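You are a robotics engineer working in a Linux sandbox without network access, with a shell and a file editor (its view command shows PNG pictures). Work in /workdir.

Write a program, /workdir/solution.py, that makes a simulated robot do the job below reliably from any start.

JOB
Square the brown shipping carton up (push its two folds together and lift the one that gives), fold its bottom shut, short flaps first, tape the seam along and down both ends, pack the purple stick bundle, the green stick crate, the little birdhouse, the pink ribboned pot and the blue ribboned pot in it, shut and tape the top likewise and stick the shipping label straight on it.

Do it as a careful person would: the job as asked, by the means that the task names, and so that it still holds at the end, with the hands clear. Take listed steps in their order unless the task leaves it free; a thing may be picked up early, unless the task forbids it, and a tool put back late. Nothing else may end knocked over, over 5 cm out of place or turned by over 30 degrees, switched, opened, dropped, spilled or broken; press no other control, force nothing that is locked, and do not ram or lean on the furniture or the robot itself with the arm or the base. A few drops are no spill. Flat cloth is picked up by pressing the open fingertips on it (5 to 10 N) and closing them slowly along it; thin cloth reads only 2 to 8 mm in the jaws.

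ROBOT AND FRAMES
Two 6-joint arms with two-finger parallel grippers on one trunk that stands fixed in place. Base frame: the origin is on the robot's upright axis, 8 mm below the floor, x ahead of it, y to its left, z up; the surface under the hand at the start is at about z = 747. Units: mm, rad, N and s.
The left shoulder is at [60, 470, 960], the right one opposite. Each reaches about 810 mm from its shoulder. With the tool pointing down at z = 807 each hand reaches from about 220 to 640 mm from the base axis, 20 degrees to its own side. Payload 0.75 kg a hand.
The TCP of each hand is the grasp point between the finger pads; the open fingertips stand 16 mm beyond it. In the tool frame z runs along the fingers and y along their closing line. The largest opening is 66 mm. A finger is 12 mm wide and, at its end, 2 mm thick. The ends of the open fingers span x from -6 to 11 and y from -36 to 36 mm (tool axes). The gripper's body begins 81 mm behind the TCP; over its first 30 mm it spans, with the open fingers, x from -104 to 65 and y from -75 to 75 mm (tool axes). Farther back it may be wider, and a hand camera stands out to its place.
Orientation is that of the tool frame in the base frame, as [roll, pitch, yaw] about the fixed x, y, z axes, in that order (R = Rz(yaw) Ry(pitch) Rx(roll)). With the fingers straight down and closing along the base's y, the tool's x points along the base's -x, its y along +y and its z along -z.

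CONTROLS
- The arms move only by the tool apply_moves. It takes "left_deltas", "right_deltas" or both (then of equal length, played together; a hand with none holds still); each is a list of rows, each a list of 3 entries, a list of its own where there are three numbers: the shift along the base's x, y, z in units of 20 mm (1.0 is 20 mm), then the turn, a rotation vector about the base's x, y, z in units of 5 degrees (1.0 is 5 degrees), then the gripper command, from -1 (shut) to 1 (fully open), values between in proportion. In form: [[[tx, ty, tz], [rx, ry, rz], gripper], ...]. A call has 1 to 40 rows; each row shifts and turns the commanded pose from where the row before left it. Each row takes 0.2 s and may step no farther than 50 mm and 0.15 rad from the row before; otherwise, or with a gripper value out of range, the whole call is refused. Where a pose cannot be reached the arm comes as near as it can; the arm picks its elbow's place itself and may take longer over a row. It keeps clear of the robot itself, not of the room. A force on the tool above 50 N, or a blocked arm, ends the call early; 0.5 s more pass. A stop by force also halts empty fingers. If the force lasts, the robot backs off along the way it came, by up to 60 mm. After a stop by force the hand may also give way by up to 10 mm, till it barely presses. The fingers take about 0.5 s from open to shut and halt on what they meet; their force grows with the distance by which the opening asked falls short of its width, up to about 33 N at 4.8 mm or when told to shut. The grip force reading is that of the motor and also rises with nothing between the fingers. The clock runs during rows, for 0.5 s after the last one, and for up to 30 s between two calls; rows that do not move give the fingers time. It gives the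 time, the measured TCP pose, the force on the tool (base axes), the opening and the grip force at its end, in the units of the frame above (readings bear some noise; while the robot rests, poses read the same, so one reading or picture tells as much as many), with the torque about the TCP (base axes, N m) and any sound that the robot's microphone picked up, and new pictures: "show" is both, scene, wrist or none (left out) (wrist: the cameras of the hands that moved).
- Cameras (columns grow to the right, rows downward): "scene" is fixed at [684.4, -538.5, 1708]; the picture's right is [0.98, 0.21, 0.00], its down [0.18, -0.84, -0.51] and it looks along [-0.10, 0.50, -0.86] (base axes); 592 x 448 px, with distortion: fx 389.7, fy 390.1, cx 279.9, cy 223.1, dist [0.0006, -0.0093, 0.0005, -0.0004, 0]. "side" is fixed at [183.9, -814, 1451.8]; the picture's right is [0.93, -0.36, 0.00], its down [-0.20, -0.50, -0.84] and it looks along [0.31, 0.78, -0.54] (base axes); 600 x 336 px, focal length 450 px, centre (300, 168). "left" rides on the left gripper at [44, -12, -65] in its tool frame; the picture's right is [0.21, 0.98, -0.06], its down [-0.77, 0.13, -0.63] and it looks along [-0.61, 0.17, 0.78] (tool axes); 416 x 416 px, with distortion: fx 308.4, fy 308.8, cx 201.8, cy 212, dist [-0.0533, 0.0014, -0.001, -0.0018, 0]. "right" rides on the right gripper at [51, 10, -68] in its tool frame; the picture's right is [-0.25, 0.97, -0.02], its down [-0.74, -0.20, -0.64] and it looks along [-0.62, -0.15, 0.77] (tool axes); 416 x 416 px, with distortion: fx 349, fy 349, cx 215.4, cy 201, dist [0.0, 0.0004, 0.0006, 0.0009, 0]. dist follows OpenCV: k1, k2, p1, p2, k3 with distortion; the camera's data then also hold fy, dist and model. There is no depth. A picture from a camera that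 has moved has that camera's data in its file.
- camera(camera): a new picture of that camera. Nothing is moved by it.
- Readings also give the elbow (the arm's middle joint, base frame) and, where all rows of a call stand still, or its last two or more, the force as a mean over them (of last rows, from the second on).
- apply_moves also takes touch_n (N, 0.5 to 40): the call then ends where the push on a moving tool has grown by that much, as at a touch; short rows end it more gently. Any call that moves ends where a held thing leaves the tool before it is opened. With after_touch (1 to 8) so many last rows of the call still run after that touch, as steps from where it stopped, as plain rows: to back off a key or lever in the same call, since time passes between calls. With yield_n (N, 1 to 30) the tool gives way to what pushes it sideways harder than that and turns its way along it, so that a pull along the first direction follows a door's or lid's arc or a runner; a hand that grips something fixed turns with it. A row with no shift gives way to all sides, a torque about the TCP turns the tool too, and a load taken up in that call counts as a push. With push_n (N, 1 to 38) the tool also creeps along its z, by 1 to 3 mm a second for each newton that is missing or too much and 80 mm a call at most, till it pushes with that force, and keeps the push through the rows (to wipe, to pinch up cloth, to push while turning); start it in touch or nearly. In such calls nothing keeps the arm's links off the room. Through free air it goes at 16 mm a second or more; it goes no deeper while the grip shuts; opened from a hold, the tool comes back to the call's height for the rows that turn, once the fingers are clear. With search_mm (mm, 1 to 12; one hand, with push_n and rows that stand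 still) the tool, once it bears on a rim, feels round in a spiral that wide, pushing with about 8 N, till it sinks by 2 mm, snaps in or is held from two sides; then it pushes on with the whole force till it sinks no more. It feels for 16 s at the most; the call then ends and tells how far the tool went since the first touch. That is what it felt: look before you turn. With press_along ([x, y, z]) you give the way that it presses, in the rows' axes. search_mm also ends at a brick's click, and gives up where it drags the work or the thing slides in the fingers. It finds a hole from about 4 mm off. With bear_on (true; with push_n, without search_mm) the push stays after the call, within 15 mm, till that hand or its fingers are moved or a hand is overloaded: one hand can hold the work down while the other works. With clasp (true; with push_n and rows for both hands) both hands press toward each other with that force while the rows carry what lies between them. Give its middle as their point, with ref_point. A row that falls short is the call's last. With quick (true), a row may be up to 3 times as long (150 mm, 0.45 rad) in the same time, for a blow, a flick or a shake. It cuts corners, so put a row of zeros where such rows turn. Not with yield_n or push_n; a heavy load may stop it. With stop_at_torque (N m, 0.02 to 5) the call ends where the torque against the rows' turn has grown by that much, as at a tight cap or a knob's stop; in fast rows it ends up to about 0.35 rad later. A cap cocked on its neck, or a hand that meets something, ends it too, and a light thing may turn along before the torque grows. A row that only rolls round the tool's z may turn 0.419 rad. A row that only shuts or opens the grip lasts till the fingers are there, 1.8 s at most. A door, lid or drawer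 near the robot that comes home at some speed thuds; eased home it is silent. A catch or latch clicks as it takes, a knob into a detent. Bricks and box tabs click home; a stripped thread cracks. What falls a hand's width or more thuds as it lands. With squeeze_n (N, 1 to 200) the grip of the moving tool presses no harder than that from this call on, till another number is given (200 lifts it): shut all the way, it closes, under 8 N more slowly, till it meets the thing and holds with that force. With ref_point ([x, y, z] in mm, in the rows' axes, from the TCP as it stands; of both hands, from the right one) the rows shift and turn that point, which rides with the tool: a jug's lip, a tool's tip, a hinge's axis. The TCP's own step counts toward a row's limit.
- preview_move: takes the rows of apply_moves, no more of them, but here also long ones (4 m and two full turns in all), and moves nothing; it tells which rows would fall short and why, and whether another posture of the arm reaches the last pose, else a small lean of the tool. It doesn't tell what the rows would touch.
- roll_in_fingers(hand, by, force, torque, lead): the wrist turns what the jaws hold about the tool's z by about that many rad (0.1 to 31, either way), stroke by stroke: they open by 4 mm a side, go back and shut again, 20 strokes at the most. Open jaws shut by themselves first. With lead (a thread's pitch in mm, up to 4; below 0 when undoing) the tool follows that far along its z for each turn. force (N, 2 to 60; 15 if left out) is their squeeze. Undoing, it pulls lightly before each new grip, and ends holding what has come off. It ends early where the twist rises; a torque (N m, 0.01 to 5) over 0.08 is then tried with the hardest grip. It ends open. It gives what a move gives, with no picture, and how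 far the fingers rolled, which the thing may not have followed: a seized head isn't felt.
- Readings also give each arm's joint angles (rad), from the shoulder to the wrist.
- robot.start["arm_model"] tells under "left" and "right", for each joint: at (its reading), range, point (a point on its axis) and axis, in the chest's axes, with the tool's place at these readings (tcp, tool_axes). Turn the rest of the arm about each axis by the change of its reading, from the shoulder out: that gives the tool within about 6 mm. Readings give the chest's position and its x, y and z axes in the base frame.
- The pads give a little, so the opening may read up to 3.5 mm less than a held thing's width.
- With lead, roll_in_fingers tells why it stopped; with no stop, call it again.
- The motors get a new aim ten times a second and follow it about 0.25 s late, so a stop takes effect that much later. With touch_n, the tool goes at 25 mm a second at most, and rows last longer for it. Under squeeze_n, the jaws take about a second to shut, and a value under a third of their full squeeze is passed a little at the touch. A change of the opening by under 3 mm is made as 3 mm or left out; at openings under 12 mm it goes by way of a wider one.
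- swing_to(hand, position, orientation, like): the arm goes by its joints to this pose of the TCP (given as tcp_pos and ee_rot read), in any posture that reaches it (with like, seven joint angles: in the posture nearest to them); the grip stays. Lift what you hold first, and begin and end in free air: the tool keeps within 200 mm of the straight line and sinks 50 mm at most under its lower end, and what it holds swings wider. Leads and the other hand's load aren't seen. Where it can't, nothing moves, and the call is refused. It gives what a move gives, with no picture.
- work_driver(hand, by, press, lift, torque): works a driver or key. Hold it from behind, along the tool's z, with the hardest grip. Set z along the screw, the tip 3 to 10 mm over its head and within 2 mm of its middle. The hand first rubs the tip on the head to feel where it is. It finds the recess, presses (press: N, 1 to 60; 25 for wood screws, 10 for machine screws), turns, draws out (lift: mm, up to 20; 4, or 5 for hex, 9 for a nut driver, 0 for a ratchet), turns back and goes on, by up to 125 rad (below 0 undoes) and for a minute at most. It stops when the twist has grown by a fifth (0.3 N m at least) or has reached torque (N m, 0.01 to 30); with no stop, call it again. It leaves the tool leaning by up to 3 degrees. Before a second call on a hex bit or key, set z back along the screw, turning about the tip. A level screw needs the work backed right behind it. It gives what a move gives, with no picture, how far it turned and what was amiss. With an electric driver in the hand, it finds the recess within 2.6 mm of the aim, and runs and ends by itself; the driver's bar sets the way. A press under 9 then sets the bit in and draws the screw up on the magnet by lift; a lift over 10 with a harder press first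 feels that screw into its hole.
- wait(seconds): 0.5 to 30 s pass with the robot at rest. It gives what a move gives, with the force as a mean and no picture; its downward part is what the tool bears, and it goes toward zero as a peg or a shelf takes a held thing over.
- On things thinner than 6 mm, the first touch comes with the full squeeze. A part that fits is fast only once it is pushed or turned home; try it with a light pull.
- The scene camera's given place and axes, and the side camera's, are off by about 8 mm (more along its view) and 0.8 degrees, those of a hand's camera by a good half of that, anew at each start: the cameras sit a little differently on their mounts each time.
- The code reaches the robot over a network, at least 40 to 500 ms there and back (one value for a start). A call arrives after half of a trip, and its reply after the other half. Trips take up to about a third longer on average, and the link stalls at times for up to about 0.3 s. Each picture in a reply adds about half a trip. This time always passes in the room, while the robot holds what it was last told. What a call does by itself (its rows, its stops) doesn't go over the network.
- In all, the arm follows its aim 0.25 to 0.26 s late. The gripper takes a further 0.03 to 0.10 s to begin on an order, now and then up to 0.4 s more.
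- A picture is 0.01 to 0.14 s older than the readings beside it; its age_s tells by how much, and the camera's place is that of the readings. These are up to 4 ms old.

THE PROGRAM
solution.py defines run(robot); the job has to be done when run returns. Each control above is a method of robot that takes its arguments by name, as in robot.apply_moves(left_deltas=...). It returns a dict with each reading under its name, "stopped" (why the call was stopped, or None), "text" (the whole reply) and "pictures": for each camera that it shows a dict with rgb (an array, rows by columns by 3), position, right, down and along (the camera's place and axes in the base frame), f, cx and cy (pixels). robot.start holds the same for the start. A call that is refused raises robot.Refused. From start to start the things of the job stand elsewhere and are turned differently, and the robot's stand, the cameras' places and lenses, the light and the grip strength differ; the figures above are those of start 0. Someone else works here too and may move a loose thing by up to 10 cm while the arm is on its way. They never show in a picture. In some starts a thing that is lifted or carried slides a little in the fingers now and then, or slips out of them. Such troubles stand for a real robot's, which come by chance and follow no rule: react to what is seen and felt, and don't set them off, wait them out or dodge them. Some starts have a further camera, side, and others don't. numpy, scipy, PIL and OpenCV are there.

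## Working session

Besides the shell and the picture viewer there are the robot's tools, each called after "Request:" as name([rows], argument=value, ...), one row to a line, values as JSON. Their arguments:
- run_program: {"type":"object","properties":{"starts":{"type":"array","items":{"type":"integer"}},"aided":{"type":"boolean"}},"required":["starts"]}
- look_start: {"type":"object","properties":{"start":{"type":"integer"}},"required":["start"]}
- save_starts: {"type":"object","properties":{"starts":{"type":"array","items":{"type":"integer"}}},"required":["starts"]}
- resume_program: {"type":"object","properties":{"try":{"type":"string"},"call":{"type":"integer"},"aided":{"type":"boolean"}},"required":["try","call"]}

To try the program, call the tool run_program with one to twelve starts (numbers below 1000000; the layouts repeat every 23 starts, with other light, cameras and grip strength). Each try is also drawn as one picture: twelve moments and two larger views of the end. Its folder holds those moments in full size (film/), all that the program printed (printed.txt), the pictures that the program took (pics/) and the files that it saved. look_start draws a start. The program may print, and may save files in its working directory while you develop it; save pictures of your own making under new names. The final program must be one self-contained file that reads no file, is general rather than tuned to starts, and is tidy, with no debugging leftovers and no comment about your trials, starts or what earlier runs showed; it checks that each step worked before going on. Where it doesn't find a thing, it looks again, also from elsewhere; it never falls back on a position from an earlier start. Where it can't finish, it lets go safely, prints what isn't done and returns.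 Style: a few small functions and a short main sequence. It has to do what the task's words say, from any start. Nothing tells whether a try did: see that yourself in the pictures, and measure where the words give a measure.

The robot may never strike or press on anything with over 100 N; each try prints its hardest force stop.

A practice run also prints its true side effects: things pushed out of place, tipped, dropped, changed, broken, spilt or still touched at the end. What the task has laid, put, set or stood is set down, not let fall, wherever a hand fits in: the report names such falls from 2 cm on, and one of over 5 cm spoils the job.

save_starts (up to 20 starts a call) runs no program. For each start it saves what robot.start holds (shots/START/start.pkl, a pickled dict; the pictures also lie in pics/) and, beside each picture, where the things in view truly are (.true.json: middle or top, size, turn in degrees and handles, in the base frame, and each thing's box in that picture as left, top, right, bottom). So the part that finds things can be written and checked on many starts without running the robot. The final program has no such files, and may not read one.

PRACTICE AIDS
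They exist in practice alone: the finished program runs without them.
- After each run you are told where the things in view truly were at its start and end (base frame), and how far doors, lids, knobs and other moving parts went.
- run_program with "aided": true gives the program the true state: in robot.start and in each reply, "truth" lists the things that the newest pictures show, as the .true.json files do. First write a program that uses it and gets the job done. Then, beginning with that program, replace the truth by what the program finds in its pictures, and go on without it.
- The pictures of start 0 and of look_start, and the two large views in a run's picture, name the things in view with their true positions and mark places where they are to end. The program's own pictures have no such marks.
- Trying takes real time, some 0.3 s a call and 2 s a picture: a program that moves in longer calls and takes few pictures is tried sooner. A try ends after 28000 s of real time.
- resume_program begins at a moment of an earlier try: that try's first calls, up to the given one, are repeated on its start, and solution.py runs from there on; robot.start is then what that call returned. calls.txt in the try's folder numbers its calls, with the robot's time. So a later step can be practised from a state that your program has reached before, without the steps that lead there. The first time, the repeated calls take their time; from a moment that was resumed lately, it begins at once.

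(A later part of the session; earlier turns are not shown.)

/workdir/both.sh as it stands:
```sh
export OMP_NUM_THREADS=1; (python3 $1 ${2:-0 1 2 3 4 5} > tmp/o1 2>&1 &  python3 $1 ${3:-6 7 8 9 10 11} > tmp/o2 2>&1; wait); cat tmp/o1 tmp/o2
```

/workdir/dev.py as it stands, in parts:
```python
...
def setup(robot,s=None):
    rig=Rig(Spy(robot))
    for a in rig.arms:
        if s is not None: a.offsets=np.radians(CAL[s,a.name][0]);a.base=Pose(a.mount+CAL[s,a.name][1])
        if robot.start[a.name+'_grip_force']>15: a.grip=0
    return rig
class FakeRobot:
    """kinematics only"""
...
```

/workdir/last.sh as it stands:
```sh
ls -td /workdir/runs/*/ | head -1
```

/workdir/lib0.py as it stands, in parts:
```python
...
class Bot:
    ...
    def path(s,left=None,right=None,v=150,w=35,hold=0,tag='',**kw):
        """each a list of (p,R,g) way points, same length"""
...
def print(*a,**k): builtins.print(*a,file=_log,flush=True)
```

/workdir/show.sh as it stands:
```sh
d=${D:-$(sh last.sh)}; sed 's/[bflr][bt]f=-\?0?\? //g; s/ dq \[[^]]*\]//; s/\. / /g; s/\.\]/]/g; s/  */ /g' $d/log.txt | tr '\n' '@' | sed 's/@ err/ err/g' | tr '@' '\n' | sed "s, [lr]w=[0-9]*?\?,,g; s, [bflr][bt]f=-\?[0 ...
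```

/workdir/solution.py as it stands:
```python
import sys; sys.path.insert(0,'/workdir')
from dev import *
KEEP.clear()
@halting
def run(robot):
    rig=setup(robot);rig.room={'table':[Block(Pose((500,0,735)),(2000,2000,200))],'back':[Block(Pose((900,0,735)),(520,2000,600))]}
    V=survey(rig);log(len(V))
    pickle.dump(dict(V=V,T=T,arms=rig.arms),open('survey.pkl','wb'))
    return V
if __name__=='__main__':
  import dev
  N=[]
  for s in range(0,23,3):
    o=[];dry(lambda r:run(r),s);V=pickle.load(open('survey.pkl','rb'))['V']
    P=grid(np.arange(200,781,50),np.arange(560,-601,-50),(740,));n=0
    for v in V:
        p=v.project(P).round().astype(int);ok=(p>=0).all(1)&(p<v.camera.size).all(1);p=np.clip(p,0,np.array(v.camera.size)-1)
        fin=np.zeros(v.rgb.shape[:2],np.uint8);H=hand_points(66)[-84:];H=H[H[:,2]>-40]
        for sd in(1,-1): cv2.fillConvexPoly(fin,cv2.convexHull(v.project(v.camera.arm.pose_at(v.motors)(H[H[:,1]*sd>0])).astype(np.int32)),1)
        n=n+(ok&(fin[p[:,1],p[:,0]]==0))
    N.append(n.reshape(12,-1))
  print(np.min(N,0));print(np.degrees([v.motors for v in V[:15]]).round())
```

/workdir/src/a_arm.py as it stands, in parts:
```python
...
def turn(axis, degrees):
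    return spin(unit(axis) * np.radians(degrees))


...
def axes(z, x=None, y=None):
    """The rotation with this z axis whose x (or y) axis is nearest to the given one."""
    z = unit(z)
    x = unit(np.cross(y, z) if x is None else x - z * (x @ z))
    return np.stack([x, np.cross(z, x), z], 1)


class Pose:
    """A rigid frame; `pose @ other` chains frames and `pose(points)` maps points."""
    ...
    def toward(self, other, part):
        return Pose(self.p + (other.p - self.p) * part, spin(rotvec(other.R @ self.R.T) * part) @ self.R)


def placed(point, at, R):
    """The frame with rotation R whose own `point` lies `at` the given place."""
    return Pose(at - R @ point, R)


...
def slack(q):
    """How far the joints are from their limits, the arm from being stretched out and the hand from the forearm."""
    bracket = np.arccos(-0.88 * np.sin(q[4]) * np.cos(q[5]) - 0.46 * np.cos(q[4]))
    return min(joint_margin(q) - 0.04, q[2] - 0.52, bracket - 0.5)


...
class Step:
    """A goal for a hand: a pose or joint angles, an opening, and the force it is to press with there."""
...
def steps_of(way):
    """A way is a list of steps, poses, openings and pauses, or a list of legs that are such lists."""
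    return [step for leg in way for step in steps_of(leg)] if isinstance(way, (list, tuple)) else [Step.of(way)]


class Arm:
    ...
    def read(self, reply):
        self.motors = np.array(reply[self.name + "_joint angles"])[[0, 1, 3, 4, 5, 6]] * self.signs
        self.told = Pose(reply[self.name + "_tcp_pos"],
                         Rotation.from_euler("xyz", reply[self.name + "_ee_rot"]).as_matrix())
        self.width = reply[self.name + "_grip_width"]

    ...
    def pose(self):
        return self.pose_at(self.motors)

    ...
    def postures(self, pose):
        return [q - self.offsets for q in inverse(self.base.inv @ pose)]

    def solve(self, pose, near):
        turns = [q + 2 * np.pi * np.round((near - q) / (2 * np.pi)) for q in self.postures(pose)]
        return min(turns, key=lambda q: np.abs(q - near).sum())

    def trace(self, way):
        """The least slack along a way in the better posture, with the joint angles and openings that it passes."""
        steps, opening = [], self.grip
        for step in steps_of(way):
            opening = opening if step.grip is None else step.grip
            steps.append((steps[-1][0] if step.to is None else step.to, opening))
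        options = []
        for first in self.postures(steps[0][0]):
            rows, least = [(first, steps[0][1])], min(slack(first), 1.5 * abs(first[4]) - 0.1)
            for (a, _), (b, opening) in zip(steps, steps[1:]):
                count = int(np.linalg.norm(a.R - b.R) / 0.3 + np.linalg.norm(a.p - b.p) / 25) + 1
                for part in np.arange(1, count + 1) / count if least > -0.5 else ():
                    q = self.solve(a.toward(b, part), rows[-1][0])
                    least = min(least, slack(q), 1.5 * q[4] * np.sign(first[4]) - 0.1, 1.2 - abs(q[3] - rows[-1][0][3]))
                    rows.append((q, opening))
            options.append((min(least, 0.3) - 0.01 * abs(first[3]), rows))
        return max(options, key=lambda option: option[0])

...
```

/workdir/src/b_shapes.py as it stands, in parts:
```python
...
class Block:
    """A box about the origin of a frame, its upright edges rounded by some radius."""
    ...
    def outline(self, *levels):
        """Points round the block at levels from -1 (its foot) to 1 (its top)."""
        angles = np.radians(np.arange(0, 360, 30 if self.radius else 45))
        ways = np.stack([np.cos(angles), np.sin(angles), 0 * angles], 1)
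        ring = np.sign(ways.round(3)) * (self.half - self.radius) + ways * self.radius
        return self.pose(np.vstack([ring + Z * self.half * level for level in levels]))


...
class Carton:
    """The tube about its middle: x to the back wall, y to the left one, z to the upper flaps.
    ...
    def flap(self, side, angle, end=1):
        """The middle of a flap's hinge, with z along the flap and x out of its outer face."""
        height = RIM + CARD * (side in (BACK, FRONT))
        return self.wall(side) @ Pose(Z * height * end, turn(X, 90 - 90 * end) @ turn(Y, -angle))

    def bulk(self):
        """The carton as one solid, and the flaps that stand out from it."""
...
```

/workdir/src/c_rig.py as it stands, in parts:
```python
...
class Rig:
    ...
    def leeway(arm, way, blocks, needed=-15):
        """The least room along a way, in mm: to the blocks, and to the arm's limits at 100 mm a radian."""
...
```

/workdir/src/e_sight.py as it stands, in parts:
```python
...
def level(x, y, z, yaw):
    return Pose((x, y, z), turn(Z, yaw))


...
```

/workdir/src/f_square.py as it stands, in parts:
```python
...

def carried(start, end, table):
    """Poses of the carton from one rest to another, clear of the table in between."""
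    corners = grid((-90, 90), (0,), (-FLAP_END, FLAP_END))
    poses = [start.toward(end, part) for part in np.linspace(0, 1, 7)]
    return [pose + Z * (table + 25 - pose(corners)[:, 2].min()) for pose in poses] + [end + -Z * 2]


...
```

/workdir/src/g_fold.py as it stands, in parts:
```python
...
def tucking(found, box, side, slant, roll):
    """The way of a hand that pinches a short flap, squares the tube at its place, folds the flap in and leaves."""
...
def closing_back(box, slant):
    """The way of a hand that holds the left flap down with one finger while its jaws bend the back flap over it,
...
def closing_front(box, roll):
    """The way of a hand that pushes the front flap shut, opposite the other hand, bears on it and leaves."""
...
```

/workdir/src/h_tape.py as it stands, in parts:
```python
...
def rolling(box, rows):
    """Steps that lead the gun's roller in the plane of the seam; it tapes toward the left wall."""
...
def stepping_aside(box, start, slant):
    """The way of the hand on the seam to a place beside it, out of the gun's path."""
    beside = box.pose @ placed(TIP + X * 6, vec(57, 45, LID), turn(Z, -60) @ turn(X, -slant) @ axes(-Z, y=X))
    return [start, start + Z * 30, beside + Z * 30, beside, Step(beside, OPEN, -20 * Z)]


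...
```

```bash
cd /workdir && cat tmp/flip1.py tmp/label1.py; ls runs/044* | head -20; cat runs/044*/solution.py runs/046*/solution.py
```

```text
import sys; sys.path.insert(0,'/workdir')
from dev import *
PROBE[:]=['side','scene']
@halting
def run(robot):
    rig,e=resume(robot,56,270);L,R=rig.arms;zt=735;true_room(rig,zt);box=e['box'];rig.room['carton']=box.panels();R.restart()
    lie=Pose((420,-30,zt+88.5),turn(Z,0)@turn(Y,90));up=Carton(Pose((400,-45,zt+52),turn(Z,38)));b=Carton(lie@Pose(R=turn(Y,180)))
    w=pick(rig,R,lambda *p:toppling(box,lie,zt,*p),(35,45,28),(1,-1))
    h=pick(rig,L,lambda r,t:[Step(box.pose@placed(TIP,vec(-60,30,LID+z),turn(X,t)@axes(-Z,y=X*r)),30,-Z*f) for z,f in((50,0),(0,0),(0,22),(0,0),(120,0))],(1,-1),(0,-15,-30))
    rig.travel({L:h,R:w});rig.go(L,*h[1:3],speed=60);rig.go(R,w[1]);rig.settle(R)
    braced(rig,R,[Step(w[2],None,box.pose.R@Y*3)],speed=35);braced(rig,R,w[3:8]+[w[2]]);rig.go(L,*h[3:],h[-1].to+Y*150)
    rig.go(R,*w[8:16],speed=70,rate=25);rig.room['carton']=b.panels()
    u=pick(rig,L,lambda *p:upending(b,up.pose,zt,*p),(-15,-30,0,-45),(60,30),(1,-1))
    rig.travel({L:u});rig.go(L,*u[1:7],speed=60);probe(rig,'both');rig.go(R,*w[16:],speed=50);probe(rig,'handed');rig.go(R,R.goal+vec(0,-80,60))
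    steps(rig,{L:u[7:15]},speed=70,rate=25);rig.go(L,*u[15:]);up=true_box(rig,up,True);mark(rig,box=up)
    for sides in((LEFT,RIGHT),(BACK,FRONT)):
        w={a:pick(rig,a,lambda *p:spreading(up,s,*p),(25,35) if s%2==0 else (0,15,-15,30,-30),(1,-1)) for a,s in zip(rig.arms,sides)}
        rig.travel(w);rig.move({a:x[1:7] for a,x in w.items()},speed=60);probe(rig,'out');rig.move({a:x[7:] for a,x in w.items()});up=true_box(rig,up,True)
    rig.go(R,R.goal+vec(0,-150,60));rig.go(L,L.goal+vec(0,100,60))
    for k in('purple stick bundle','green stick crate','pink ribboned pot'):
        c=vec(*T[k]['centre']);look(rig,L,c,c+vec(-20,-110,110) if 'pot' not in k else c+vec(-90,20,130))
    c=vec(*T['little birdhouse']['centre']);look(rig,L,c,c+vec(-30,130,110));mark(rig,box=up)
if __name__=='__main__': dry(run,19)
import sys; sys.path.insert(0,'/workdir')
from dev import *
PROBE[:]=['side','left'];cheat();FLIP[0]=True
@halting
def run(robot):
    rig,e=resume(robot,73,520);L,R=rig.arms;zt=735;full_room(rig,19,zt);box=true_box(rig,e['box'],True)
    Q=box.pose@Pose((-46,0,LID),turn(Z,90))
    def lab(tag):
        probe(rig,tag);t=T['shipping label'];log('   label',t['n']>rig.robot.n-2,Q.inv(t['centre']),round(t['yaw']+90-Q.yaw),t['tilt'],np.array(t['foot_top_z'])-Q.p[2])
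    g=Q@label_grip(0,20);R.cargo=grid((-38,38),(-20,20),(16,116))
    w=[g+Q.R@vec(*d) for d in((14,0,90),(14,0,55),(7,0,35),(3,0,20),(1,0,7))]
    rig.travel({R:w});R.cargo=TIP
    def dab(x,s,r): return [Step(Q@placed(TIP,vec(x,0,z),turn(Y,s)@axes(-Z,X*r)),40,-Z*f) for z,f in((25,0),(0,0),(0,8),(0,0),(25,0))]
    st=max(product((30,15),ROLLS),key=lambda p:rig.leeway(L,dab(38,*p),rig.blocks(L,('carton','other arm'))));rig.travel({L:[dab(38,*st)[0].to+Z*50,dab(38,*st)]});lab('above')
    for p in w[1:]: rig.go(R,p,speed=40);lab('lay')
    rig.go(L,dab(38,*st),speed=50);lab('dab');rig.go(L,dab(0,*st)[:3],speed=50);lab('hold')
    rig.go(R,Step(w[-1]+Z*3,9),None,None);lab('open');rig.go(R,w[-1]+Q.R@vec(-30,0,5),speed=30);lab('out');rig.go(R,w[-1]+Q.R@vec(-90,0,50))
    rig.go(L,dab(0,*st)[3:],dab(-38,*st),speed=50);lab('dab');rig.go(L,L.goal+vec(-30,60,100));lab('end');mark(rig,box=box)
if __name__=='__main__': dry(run,19)
c019_side.pkl
c021_side.pkl
c023_side.pkl
c025_side.pkl
c027_side.pkl
c029_side.pkl
c031_side.pkl
c033_side.pkl
c035_side.pkl
c037_side.pkl
c039_side.pkl
c041_side.pkl
c043_side.pkl
c045_side.pkl
c047_side.pkl
c049_side.pkl
c050_scene.pkl
c051_side.pkl
c059_side.pkl
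c061_side.pkl
import sys; sys.path.insert(0,'/workdir')
from dev import *
def run(robot):
    rig=setup(robot,19);L,R=rig.arms;c=T['carton'];zt=c['foot_top_z'][0];F=Pose((*c['centre'][:2],zt),turn(Z,c['yaw']+90));true_room(rig,zt)
    if not break_open(rig,F,(0,0,-85),7): return
    square_up(rig,F,(0,0,-85));mark(rig)
    b=true_box(rig,Carton(F@Pose((0,-100,87),turn(Y,-90)),12))
    goal=Pose((405,-20,zt+136),turn(Z,15))
    A=Pose((0,0,25),turn(Y,90))
    tumble(rig,b.pose@A,goal@A,90,(30,0),zt+260);b=true_box(rig,Carton(goal));mark(rig,b=b,zt=zt)
if __name__=='__main__': dry(run,19)
import sys; sys.path.insert(0,'/workdir')
from dev import *
def run(robot):
    rig,_=resume(robot,44,49);L,R=rig.arms;zt=735;true_room(rig,zt)
    b=true_box(rig,Carton(Pose((422,-20,zt+81),turn(Z,-5)@turn(Y,-90)),24))
    place=Pose((400,-30,zt+136),turn(Z,45))
    opts=[(rig.leeway(a,upending(b,place,*p),'carton'),a.name,p) for a in rig.arms for p in product((-45,-30,-15,0,15,30,45),(-60,0,60),(1,-1))]
    opts.sort(reverse=True);log(opts[:12])
    a=getattr(rig,opts[0][1]);w=upending(b,place,*opts[0][2])
    rig.travel({a:w});probe(rig,'before')
    rig.go(a,*w[1:6]);probe(rig,'held')
    for s in w[6:]: rig.go(a,s,speed=90);probe(rig)
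    b=true_box(rig,Carton(place));mark(rig,b=b,zt=zt)
if __name__=='__main__': dry(run,19)
```

```bash
cd /workdir && grep -h -A14 'def square_up' -r tmp/src_old tmp/*.py lib0.py | head -30; D=$(ls -d runs/044*) sh show.sh | head -32; D=$(ls -d runs/061*) sh show.sh | head -24;  D=$(ls -d runs/046*) sh show.sh | tail -5; cp runs/061*/film.png tmp/m.png
```

```text
miss [3.1 0.2] [3.9 7.8]
miss [-0.5 2.2] [3.9 7.8]
miss [ 0.4 -0.4] [3.9 7.8]
span 410.69507746226975
## 19 (5, 0, 17, 12) [428, 81, 737] -95.0 0 bw=176 err [2 0 3] [ 0 -1 -2] [16.2, 16.2]
## 21 (8, 0, 17, 18) [428, 81, 737] -95.0 0 bw=174 err [3 0 3] [ 1 -1 -2] [16.2, 16.2]
## 23 (15, 0, 17, 16) [428, 79, 737] -95.0 0 bw=166 err [3 1 2] [ 2 -0 0] [16.2, 16.2]
## 25 (27, 0, 17, 13) [429, 70, 737] -95.0 0 bw=152 err [3 2 2] [3 1 4] [16.2, 16.2]
span 399.22558303471567
## 27 (40, 0, 17, 11) [426, 51, 738] -95.0 1 bw=136 err [ 1 -2 3] [2 3 7] [16.2, 16.2]
## 29 (60, 1, 18, 9) [420, 16, 742] -95.0 2 bw=113 err [-2 -6 4] [-1 5 6] [16.2, 16.2]
## 31 (75, 6, 24, 8) [416, -13, 753] -95.0 7 bw=98 err [-2 -7 4] [-3 6 4] [16.2, 16.2]
## 33 (90, 14, 30, 8) [416, -15, 770] -95.0 16 bw=83 err [-3 -8 5] [-2 5 2] [16.2, 16.2]
## 35 (107, 25, 36, 8) [415, -21, 792] -94.0 26 bw=68 err [-5 -6 4] [-3 5 2] [16.2, 16.2]
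## 37 (128, 37, 44, 8) [415, -33, 816] -94.0 38 bw=46 err [-4 -6 5] [-3 6 4] [16.2, 16.2]
## 39 (107, 23, 38, 5) [415, -18, 786] -94.0 24 bw=68 err [-4 -4 2] [-3 4 1] [16.2, 16.2]
## 41 (92, 12, 33, 3) [417, -9, 763] -95.0 12 bw=86 err [-3 -2 0] [-2 1 1] [16.2, 16.2]
## 43 (80, 6, 28, 1) [418, -7, 750] -95.0 6 bw=98 err [-0 -1 0] [-2 -1 1] [16.2, 16.2]
## 45 (68, 3, 22, 0) [420, 2, 737] -95.0 0 bw=112 err [ 0 -1 -0] [-0 -1 2] [16.2, 16.2]
## 47 (68, 3, 22, 0, 12, (10, 10)) [420, 2, 737] -95.0 0 bw=114 err [-0 0 2] [-1 -1 2] [16.2, 16.2]
## 49 (68, 3, 22, 0, 30, (110, 60)) [420, 2, 737] -95.0 0 bw=114 err [0 1 3] [-1 -1 3] [16.2, 16.2]
== mark 49 
 box moved [ 0.1 -13.4 -0 ] res 6.0 yaw -5 [417.3 -32.1 822 ] shear 24 [ 0.1 0 0 -0 ]
## 59 clasp [419, 2, 747] -95.0 5 bw=118 err [-4 -6 2] [-3 5 2] [34.3, 34.3]
## 61 carry [426, 93, 737] -104.0 0 bw=119 err [-8 -9 5] [-7 6 5] [34.3, 34.3]
## 63 carry [426, 93, 737] -104.0 0 bw=119 err [-8 -7 -0] [-6 3 2] [34.3, 34.3]
## 65 carry [426, 93, 737] -104.0 0 bw=119 err [-7 -6 2] [-6 4 3] [34.3, 34.3]
## 67 carry [426, 93, 737] -104.0 0 bw=119 err [-8 -7 2] [-7 4 3] [34.3, 34.3]
## 69 carry [426, 93, 737] -104.0 0 bw=119 err [-6 -6 2] [-7 5 4] [34.3, 34.3]
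## 71 carry [426, 93, 737] -104.0 0 bw=119 err [-7 -6 3] [-8 5 2] [34.3, 34.3]
## 73 carry [426, 93, 737] -104.0 0 bw=119 err [-6 -5 3] [-8 6 3] [34.3, 34.3]
## 75 carry [426, 93, 737] -104.0 0 bw=119 err [-6 -5 2] [-8 6 3] [34.3, 34.3]
right [(16, (35, -1)), (20, (45, 1)), (20, (45, -1)), (8, (28, -1))]
left [(25, (1, -30)), (25, (-1, -30)), (-32, (1, 0)), (-32, (1, -15))]
left [(23, (-15, 60, 1)), (23, (-30, 60, 1)), (23, (-30, 30, 1)), (22, (-45, 60, 1))]
## 286 both [421, -28, 914] -90.0 178 bbf=90 fbf=90 lbf=90 rbf=90? rtf=25 bw=91 err [ 1 -1 -3] [0 0 2] [4.0, 2.6]
## 289 handed [423, -27, 911] -90.0 180 bbf=90 fbf=90 lbf=90 rbf=90? ftf=-5 rtf=12 bw=91 err [ 3 -0 -3] [-1 -1 0] [2.6, 15.5]
## 293 [422, -26, 928] -90.0 171 bbf=90 fbf=90 lbf=90 rbf=90? rtf=12 bw=91 err [ 3 0 -0] [-1 -1 1] [2.6, 15.5]
## 296 [434, -23, 954] -85.0 156 bbf=90? fbf=90 lbf=90 rbf=90? rtf=12 bw=91 err [-0 -1 -0] [-1 -1 1] [2.6, 15.5]
## 299 [447, -16, 970] -79.0 141 bbf=90? fbf=90 lbf=90 rbf=90? rtf=12 bw=91 err [-1 0 -1] [-1 -1 1] [2.6, 15.5]
## 302 [458, -9, 968] -72.0 127 bbf=90? fbf=90 lbf=90 rbf=90? rtf=12 bw=91? err [-0 -1 -2] [-1 -1 1] [2.6, 15.5]
## 305 [464, -1, 956] -65.0 113 bbf=90? fbf=90 lbf=90 rbf=90? rtf=12 bw=91 err [ 0 0 -3] [-1 -1 1] [2.6, 15.5]
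## 308 [466, 5, 929] -58.0 99 bbf=90? fbf=90 lbf=90 rbf=90? rtf=12 bw=91? err [ 1 1 -3] [-1 -1 1] [2.6, 15.5]
## 311 [461, 10, 891] -52.0 85 bbf=90? fbf=90 lbf=90 rbf=90? ftf=-3 rtf=12 bw=91 err [ 1 1 -2] [-1 -1 1] [2.6, 15.5]
## 314 [463, 8, 787] -52.0 85 bbf=90 fbf=90 lbf=90 rbf=90? ftf=-3 rtf=12 bw=91 err [ 3 -0 4] [-1 -1 1] [2.6, 15.5]
 box moved [-2 3.6 -1.8] res 1.0 yaw 36 [398 -41.4 787 ] shear -1 [-1.3 -0.7 1.1 11.5]
== mark 317 
left [(25, (0, 1)), (25, (0, -1)), (25, (15, 1)), (25, (15, -1))]
right [(25, (0, -1)), (25, (-15, -1)), (25, (-30, -1)), (-14, (0, 1))]
## 326 out [464, 14, 788] -53.0 90 bbf=90? fbf=90? lbf=90 rbf=90 ltf=-77 rtf=-79 bw=91? err [ 1 -1 3] [-2 2 -0] [0.0, 0.0]
 box moved [-3.1 1.4 0.4] res 1.0 yaw 37 [394.9 -40 787 ] shear -1 [ -1.3 -37.6 1.1 -39 ]
left [(25, (25, 1)), (25, (35, 1)), (-12, (35, -1)), (-13, (25, -1))]
right [(25, (25, 1)), (25, (25, -1)), (24, (35, 1)), (24, (35, -1))]
!! STOP call 331 stopped in row 10 (right hand): the arm was blocked (hand on the other arm); the commanded pose is now the mea
HALT Trouble('stopped in row 10 (right hand): the arm was blocked (hand on the other arm); the commanded pose is now the measured one') [16, 18, 111, 59, 46, 35]
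## 75 [327, -73, 872] -46.0 90 bw=111 err [ 2 1 20] [ 1 -3 3] [49.8, 16.2]
## 77 [327, -73, 872] -46.0 90 bw=111 err [ 2 1 20] [ 1 -3 3] [49.8, 16.2]
## 79 [327, -73, 872] -46.0 90 bw=111 err [-0 -0 2] [ 1 -3 3] [49.8, 16.2]
 box moved [ 7 -8.5 -1.5] res 1.5 yaw 44 [407 -38.5 871 ] shear 21 [-1.4 0 0.1 1.4]
== mark 81 
```

View /workdir/tmp/m.png

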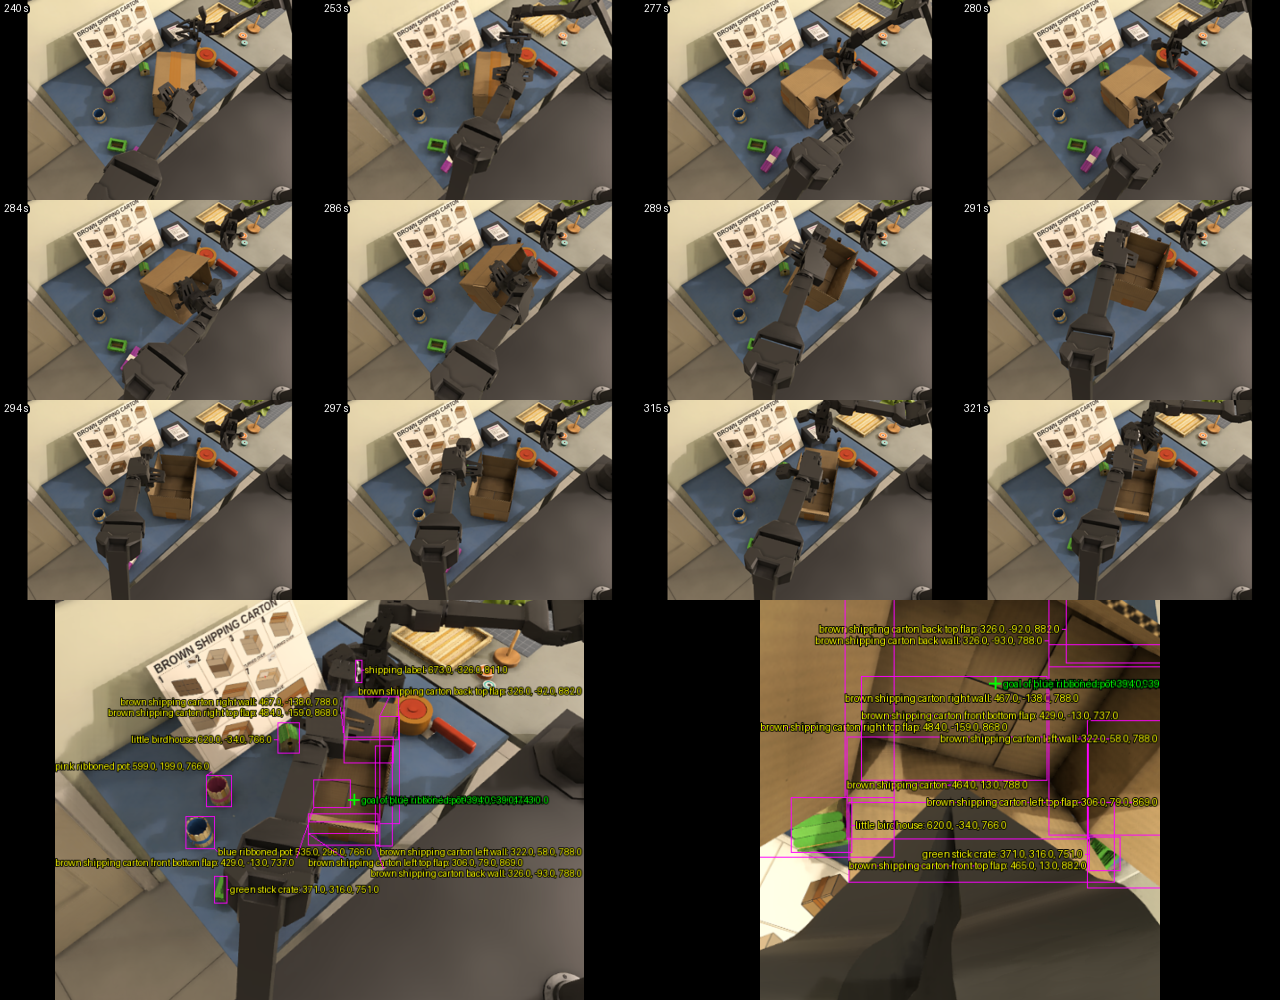

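```bash
cd /workdir && python3 - <<'E'
s=open('src/f_square.py').read()
s=s[:s.index('def carried')]+'''def carried(box, end):
    """Poses of the carton from one rest to another, clear of the table in between."""
    def lowest(pose):
        return box.but(pose=pose).bulk()[0].outline(-1, 1)[:, 2].min()

    poses = [box.pose.toward(end, part) for part in np.linspace(0, 1, 7)]
    return [pose + Z * (lowest(end) + 22 - lowest(pose)) for pose in poses] + [end + -Z * 2]


def upending(box, place, slant, along, roll):
    """The way of a hand that takes the lying carton by its uppermost flap, stands it at a place and leaves."""
    grip = box.pose.inv @ box.flap(BACK, -8) @ placed(TIP, vec(0, along, 52), turn(X, slant) @ axes(-Z, y=X * roll))
    before, after = (pose @ grip @ Pose(-Z * 60) for pose in (box.pose, place))
    return [[Step(before, 50), box.pose @ grip, None, *[0] * 4], [pose @ grip for pose in carried(box, place)],
            [None, 50, 50, 50, after]]


def toppling(box, place, pitch, roll):
    """The way of a hand that takes the upturned carton by the end of a flap it stands on, lays it down and leaves."""
    grip = placed(TIP, vec(-HALF_WIDTH, -91, 24 - FLAP_END), turn(X, -pitch) @ axes(Y, y=X * roll))
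    return [[Step(box.pose @ (grip + vec(0, -55, 110)), 30), box.pose @ (grip + -Y * 50)],
            [Step(box.pose @ grip, None, box.pose.R @ Y * 3), None, *[0] * 4, box.pose @ grip],
            [pose @ grip for pose in carried(box, place)],
            [Step(place @ (grip + -X * 6), 16), None, None, place @ (grip + vec(-6, -65, 15))]]


def pressing(spot, opening, force, heading, slant, roll):
    """The way of a hand that bears on a spot with its fingertips and leaves; it leans toward a heading."""
    touch = placed(TIP, spot, turn(Z, heading) @ turn(Y, slant) @ axes(-Z, X * roll))
    return [[Step(touch + Z * 35, opening), touch, Step(touch, None, -Z * force)], [touch, touch + Z * 35]]


def lying_down(place):
    """The pose of the carton on its side, open toward the robot."""
    return Pose(place.p + (20, 15, HALF_WIDTH + CARD / 2), turn(Y, -90))
'''
open('src/f_square.py','w').write(s)
E
cat > an22.py <<'E'
from dev import *
rig=setup(FakeRobot(19));L,R=rig.arms
zt=float(sys.argv[1])
B=[Block(Pose((500,0,zt-50)),(2000,2000,100)),Block(Pose((0,0,735)),(360,1400,200))]
def best(a,ways,B=B): 
    m=-99
    for w in ways:
        m=max(m,rig.leeway(a,w,B,-5))
        if m>12: break
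    return m
def tests(P):
    hi,lo=Carton(P+Z*FLAP_END),Carton(P+Z*LID,lower=SHUT);ly=Carton(lying_down(P),lower=SHUT)
    for n,b in(('T',hi),('t',lo)): yield n,best(R,[[rolling(b,r) for r in(TO_FIRST_END,UP_FIRST_END,TO_MIDDLE,DOWN_LAST_END)]])
    for n,b in(('B',hi),('b',lo)): yield n,best(L,(closing_back(b,s) for s in(58,64,52)))
    yield 'o',best(R,(toppling(hi.but(upper=SHUT),ly.pose@Pose(R=turn(Y,180)),*p) for p in product((35,45,28),ROLLS)),B[1:])
    yield 'u',best(L,(upending(ly,lo.pose,*p) for p in product((-15,-30,0),(60,30),ROLLS)))
    for n,b in(('F',hi),('f',lo)): yield n,best(R,(closing_front(b,r) for r in ROLLS))
    for n,b in(('S',hi),('s',lo)): yield n,best(L,(stepping_aside(b,steps_of(closing_back(b,58))[-1].to,s) for s in(50,42,58)))
    for n,b in(('K',hi),('k',lo)): yield n,min(best(a,(tucking(b,b,sd,*p) for p in product(SLANTS,ROLLS))) for a,sd in((L,LEFT),(R,RIGHT)))
for yaw in (22,30,38,46):
    print('yaw',yaw,'y=-120..80')
    for x in (340,370,400,430,460):
        o=f'{x} '
        for y in range(-120,81,40):
            m=(99,'')
            for n,v in tests(level(x,y,zt,yaw)):
                m=min(m,(v,n))
                if v<-5: break
            o+=f'{max(m[0],-9):3.0f}{m[1]}'
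        print(o)
E
sh both.sh an22.py 732 750 >/dev/null; paste tmp/o1 tmp/o2
```

```text
yaw 22 y=-120..80	yaw 22 y=-120..80
340  -9K -4f -9T -9T -9T -9T	340  -9K -4f -9T -9T -9T -9T
370  -9S  4f -9T -9T -9T -9T	370  -9S  5f -9T -9T -9T -9T
400  -9S -9S -9T -9T -9T -9T	400  -9S -9S -9T -9T -9T -9T
430  -9S -9S -9T -9T -9T -9T	430  -9S -9S -9T -9T -9T -9T
460  -9u -9S -9T -9T -9T -9T	460  -9u -9S -9T -9T -9T -9T
yaw 30 y=-120..80	yaw 30 y=-120..80
340  -9S -9S -9S -9T -9T -9T	340  -9S -9S -9S -9T -9T -9T
370  -9S -9S  1S -9T -9T -9T	370  -9K -9S -9S -9T -9T -9T
400  -9S -9K  4S -9T -9T -9T	400  -9K -9K  3S -9T -9T -9T
430  -9S -9K 10S -9T -9T -9T	430  -9S -9S  9K -9T -9T -9T
460  -9S -9S -9S -9T -9T -9T	460  -9S -9S -9S -9T -9T -9T
yaw 38 y=-120..80	yaw 38 y=-120..80
340   1S -9S -9S  0B -9T -9T	340  -9K -9S -9S -9S -9T -9T
370  -9K -9S -9S -9S -9T -9T	370  -9K  4S -9S -9S -9T -9T
400  -9K -9S -9S -9S -9T -9T	400  -9K -9K -9S -9S -9T -9T
430  -9K -9S -9S -9S -9T -9T	430  -9s -9K -9S -9S -9T -9T
460  -9S -9S -9S -9K -9T -9T	460  -9S -9s -9S -9K -9T -9T
yaw 46 y=-120..80	yaw 46 y=-120..80
340   7t -2S -9S  3S -4S -9S	340  10K 16S  1S -9S -9S -9T
370  -9K  7S -5S -9S -9S -9K	370  -9K 14S  5S -9S -9B -9S
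400  -9K  7t -9S -9S -9K -9S	400  -9s  6K -9S -9S -9B -9S
430  -9K -9K -9S -9B -9S -9o	430  -9s -9K -9K -9B -9S -9o
460  -9s -9K -9K -9o -9o -9o	460  -9s -9s -9K -9S -9o -9T
```

```bash
cd /workdir && cat > tmp/t.py <<'E'
import sys;sys.path.insert(0,'/workdir')
from dev import *
rig=setup(FakeRobot(19));L,R=rig.arms
for y in(-80,-45,0):
  b=Carton(level(400,y,735+136,38))
  for s in(50,42,58):
    w=stepping_aside(b,steps_of(closing_back(b,58))[-1].to,s);v,rows=L.trace(w);print(y,s,round(v,2),[round(slack(q)*100) for q,_ in rows],np.degrees(rows[0][0]).round(),np.degrees(rows[-1][0]).round())
  for a,sd in((L,LEFT),(R,RIGHT)): print([(p,round(100*a.trace(tucking(b,b,sd,*p))[0])) for p in product(SLANTS,ROLLS)])
E
python3 tmp/t.py
```

```text
-80 50 -1.96 [81, 84, 87, 87, 85, 82, 78, 73, 66, 58, 49] [-62.  21. 105. -68.  -9.  63.] [-38.  40.  61. -51.  71.  88.]
-80 42 -0.37 [81, 84, 87, 87, 85, 82, 78, 73, 66, 58, 45, 47, 45, 45] [ -62.   21.  105.  112.    9. -117.] [-40.  42.  59. -43.  70.  84.]
-80 58 -1.94 [81, 84, 87, 87, 85, 82, 78, 73, 66, 58, 49] [-62.  21. 105. -68.  -9.  63.] [-36.  40.  66. -61.  70.  96.]
[((0, 1), -32), ((0, -1), -32), ((15, 1), -33), ((15, -1), -33), ((-15, 1), -33), ((-15, -1), -33), ((30, 1), -33), ((30, -1), -33), ((-30, 1), -8), ((-30, -1), -8)]
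[((0, 1), -25), ((0, -1), 19), ((15, 1), -36), ((15, -1), -32), ((-15, 1), -16), ((-15, -1), 30), ((30, 1), -38), ((30, -1), -34), ((-30, 1), -16), ((-30, -1), 30)]
-45 50 -1.96 [89, 92, 95, 95, 93, 90, 86, 80, 74, 66, 57] [-60.  17. 112. -44.  -9.  40.] [-35.  35.  70. -52.  71.  93.]
-45 42 -1.99 [89, 92, 95, 95, 93, 90, 86, 80, 74, 66, 57] [-60.  17. 112. -44.  -9.  40.] [-38.  35.  65. -43.  72.  85.]
-45 58 -1.97 [89, 92, 95, 95, 93, 90, 85, 79, 73, 65, 56] [-60.  17. 112. -44.  -9.  40.] [-33.  36.  73. -62.  71. 101.]
[((0, 1), 20), ((0, -1), 20), ((15, 1), 14), ((15, -1), 14), ((-15, 1), 25), ((-15, -1), 25), ((30, 1), 7), ((30, -1), 7), ((-30, 1), 29), ((-30, -1), 29)]
[((0, 1), -37), ((0, -1), -19), ((15, 1), -32), ((15, -1), -32), ((-15, 1), -22), ((-15, -1), 30), ((30, 1), -34), ((30, -1), -33), ((-30, 1), -22), ((-30, -1), 30)]
0 50 -1.98 [95, 97, 99, 101, 102, 99, 94, 88, 82, 74, 66] [-56.  11. 121. -18. -10.  15.] [-31.  30.  78. -53.  72.  99.]
0 42 -1.98 [95, 97, 99, 102, 103, 99, 94, 89, 82, 75, 67] [-56.  11. 121. -18. -10.  15.] [-33.  29.  75. -44.  72.  91.]
0 58 -2.01 [95, 97, 99, 90, 102, 98, 93, 87, 80, 72, 64] [-56.  11. 121. -18. -10.  15.] [-29.  31.  81. -62.  73. 106.]
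[((0, 1), 30), ((0, -1), 30), ((15, 1), 30), ((15, -1), 30), ((-15, 1), 30), ((-15, -1), 30), ((30, 1), 29), ((30, -1), 29), ((-30, 1), 29), ((-30, -1), 29)]
[((0, 1), -37), ((0, -1), -32), ((15, 1), -32), ((15, -1), -32), ((-15, 1), -11), ((-15, -1), 26), ((30, 1), -32), ((30, -1), -32), ((-30, 1), -11), ((-30, -1), 26)]
```

```bash
cd /workdir && sed -i "s/(stepping_aside(b,steps_of(closing_back(b,58))\[-1\].to,s) for s in(50,42,58))/(stepping_aside(b,b.pose,s)[2:] for s in(50,42,58))/; s/range(-120,81,40)/range(-120,81,25)/; s/(22,30,38,46)/(30,36,42,48,54)/" an22.py && sh both.sh an22.py 732 750 >/dev/null; paste tmp/o1 tmp/o2
```

```text
yaw 30 y=-120..80	yaw 30 y=-120..80
340  -9K  5B  7f  6f  5t -9T -9T -9T -9T	340  -9K  2K  2B  8B  8t -9T -9T -9T -9T
370  -9K -9K  7t  7t  5t -9T -9T -9T -9T	370  -9K -9K  4K 13B  9t -9T -9T -9T -9T
400  -9K -9K -4K  7t  4t -9T -9T -9T -9T	400  -9K -9K -9K 16K  8t -9T -9T -9T -9T
430  -9S -9S -9K 12t  3t -9T -9T -9T -9T	430  -9S -9S -9K  2K  7t -9T -9T -9T -9T
460  -9S -9S -9S -9S  1t -9T -9T -9T -9T	460  -9S -9S -9S -9S -5K -9T -9T -9T -9T
yaw 36 y=-120..80	yaw 36 y=-120..80
340  -3K -1B -9B -5B  2B  7t -9T -9T -9T	340  -9K  6B  1B -9B -0B  7B -9T -9T -9T
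370  -9K  1B -4B  2B  7t  7t -9T -9T -9T	370  -9K -9K  6B  1B  5B  9B -9T -9T -9T
400  -9K -9K  2K  7t  7t  7t -9T -9T -9T	400  -9K -9K -9K  2B  7B 12t -9T -9T -9T
430  -9K -9K -9K -3K  7t -9K -9T -9T -9T	430  -9K -9K -9K -9K 12B -9K -9T -9T -9T
460  -9S -9S -9K -9K -9K -9K -9T -9T -9T	460  -9S -9S -9K -9K -9K -9K -9T -9T -9T
yaw 42 y=-120..80	yaw 42 y=-120..80
340   7t  7t  7t  7t  5B -0B -3B -1t -9T	340   1K 17b 14b 11B  4B -3B -9B -5T -9T
370  -9K  7t  5B  1B -4B -3B  2B -9K -9T	370  -9K  7K  9B  3B -4B -9B -0B -9K -9T
400  -9K -9K  1B -9B -9B  2B -9K -9K -9T	400  -9K -9K  8K  2B -9B  1B -9K -9K -9T
430  -9K -9K -9K -9B -4K -9K -9K -9K -9T	430  -9K -9K -9K  4K -9K -9K -9K -9K -9T
460  -9K -9K -9K -9K -9K -9K -9K -9o -9T	460  -9K -9K -9K -9K -9K -9K -9K -9T -9T
yaw 48 y=-120..80	yaw 48 y=-120..80
340   7t  7t  7t  7t  7t  7t  7t -2K -9K	340  13K 14K 15K 12K 25t 21k 15B -9K -9K
370  -1K  7t  7t  7t  7t  7t -9K -9K -9K	370  -9K 19K 21K 23b 16k 13B -9K -9K -9B
400  -9K  4K  7t  7t  7t -9K -9K -9K -9K	400  -9K -9K 16o 14b  4K -9K -9B -9B -9K
430  -9K -9K  3K -4K -9K -9K -9K -9o -9o	430  -9K -9K -9K -9K -9K -9K -9B -9o -9o
460  -9K -9K -9K -9K -9o -9B -9o -9o -9o	460  -9K -9K -9K -9K -9K -9o -9o -9o -9o
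yaw 54 y=-120..80	yaw 54 y=-120..80
340   7t  7t  7t  7t  7t  7t  5K -9K -9K	340  15b 15b 15b 15b 15b 15b -9K -9K -9K
370   7K  7t  7t  7t  7t -2K -9K -9K -9K	370  -9K 17o 15o 13o 17K -9K -9K -9K -9K
400  -9K  7t  7t  7t -9K -9K -9K -9o -9o	400  -9K  4K 16k  5K -9K -9K -9K -9o -9o
430  -9K -9K -4K -9K -9o -9o -9o -9o -9o	430  -9K -9K -9K -9K -9o -9o -9o -9o -9B
460  -9o -9o -9o -9o -9o -9o -9o -9o -9o	460  -9o -9o -9o -9o -9o -9o -9o -9o -9B
```

```bash
cd /workdir && python3 - <<'E'
s=open('src/a_arm.py').read()
s=s.replace('''        turns = [q + 2 * np.pi * np.round((near - q) / (2 * np.pi)) for q in self.postures(pose)]
        return min(turns, key=lambda q: np.abs(q - near).sum())
''','''        q = self.postures(pose)[int(near[4] + self.offsets[4] < 0)]
        return q + 2 * np.pi * np.round((near - q) / (2 * np.pi))
''')
s=s.replace("min(slack(first), 1.5 * abs(first[4]) - 0.1)","min(slack(first), 2.5 * abs(first[4]) - 0.1)").replace("1.5 * q[4] * np.sign(first[4]) - 0.1, 1.2 - abs(q[3] - rows[-1][0][3]))","2.5 * q[4] * np.sign(first[4]) - 0.1, 0.5 - abs(q[3] - rows[-1][0][3]) / 4)")
open('src/a_arm.py','w').write(s)
E
sh both.sh an22.py 732 750 >/dev/null; paste tmp/o1 tmp/o2 | head -24
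```

```text
yaw 30 y=-120..80	yaw 30 y=-120..80
340  -9K  7t  7t  7t  5t -9T -9T -9T -9T	340  -9K  2K 11B 19t  8t -9T -9T -9T -9T
370  -9K -9K  7t  7t  5t -9T -9T -9T -9T	370  -9K -9K  4K 19t  9t -9T -9T -9T -9T
400  -9K -9K -4K  7t  4t -9T -9T -9T -9T	400  -9K -9K -9K 16K  8t -9T -9T -9T -9T
430  -9S -9S -9K 12t  3t -9T -9T -9T -9T	430  -9S -9S -9K  2K  7t -9T -9T -9T -9T
460  -9S -9S -9S -9S  1t -9T -9T -9T -9T	460  -9S -9S -9S -9S -5K -9T -9T -9T -9T
yaw 36 y=-120..80	yaw 36 y=-120..80
340  -3K  5B -9B -1B  7t  7t -9T -9T -9T	340  -9K 17B  8B  3B  8B 12t -9T -9T -9T
370  -9K  2K  2B  7t  7t  7t -9T -9T -9T	370  -9K -9K 16B 10B 15B 12t -9T -9T -9T
400  -9K -9K  2K  7t  7t  7t -9T -9T -9T	400  -9K -9K -9K 11B 19B 12t -9T -9T -9T
430  -9K -9K -9K -3K  7t -9K -9T -9T -9T	430  -9K -9K -9K -9K 12K -9K -9T -9T -9T
460  -9S -9S -9K -9K -9K -9K -9T -9T -9T	460  -9S -9S -9K -9K -9K -9K -9T -9T -9T
yaw 42 y=-120..80	yaw 42 y=-120..80
340   7t  7t  7t  7t  7t  7B  2B -1t -9T	340   1K 25t 19K 22B 13B  2B -9B -5T -9T
370  -9K  7t  7t  7t  1B  1B  7t -9K -9T	370  -9K  7K 16b 11B  1B -9B  7B -9K -9T
400  -9K -9K  7t -3B -2B  7t -9K -9K -9T	400  -9K -9K  8K 11B  6B  1K -9K -9K -9T
430  -9K -9K -9K  7B -4K -9K -9K -9K -9T	430  -9K -9K -9K  4K -9K -9K -9K -9K -9T
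460  -9K -9K -9K -9K -9K -9K -9K -9o -9T	460  -9K -9K -9K -9K -9K -9K -9K -9T -9T
yaw 48 y=-120..80	yaw 48 y=-120..80
340   7t  7t  7t  7t  7t  7t  7t -2K -9K	340  13K 14K 15K 12K 25t 21k 17K -9K -9K
370  -1K  7t  7t  7t  7t  7t -9K -9K -9K	370  -9K 19K 21K 23o 16k 13K -9K -9K -9B
400  -9K  4K  7t  7t  7t -9K -9K -9K -9K	400  -9K -9K 16o 14o  4K -9K -9K -9B -9K
430  -9K -9K  3K -4K -9K -9K -9K -9o -9o	430  -9K -9K -9K -9K -9K -9K -9K -9o -9o
460  -9K -9K -9K -9K -9o -9o -9o -9o -9o	460  -9K -9K -9K -9K -9K -9o -9o -9o -9o
```

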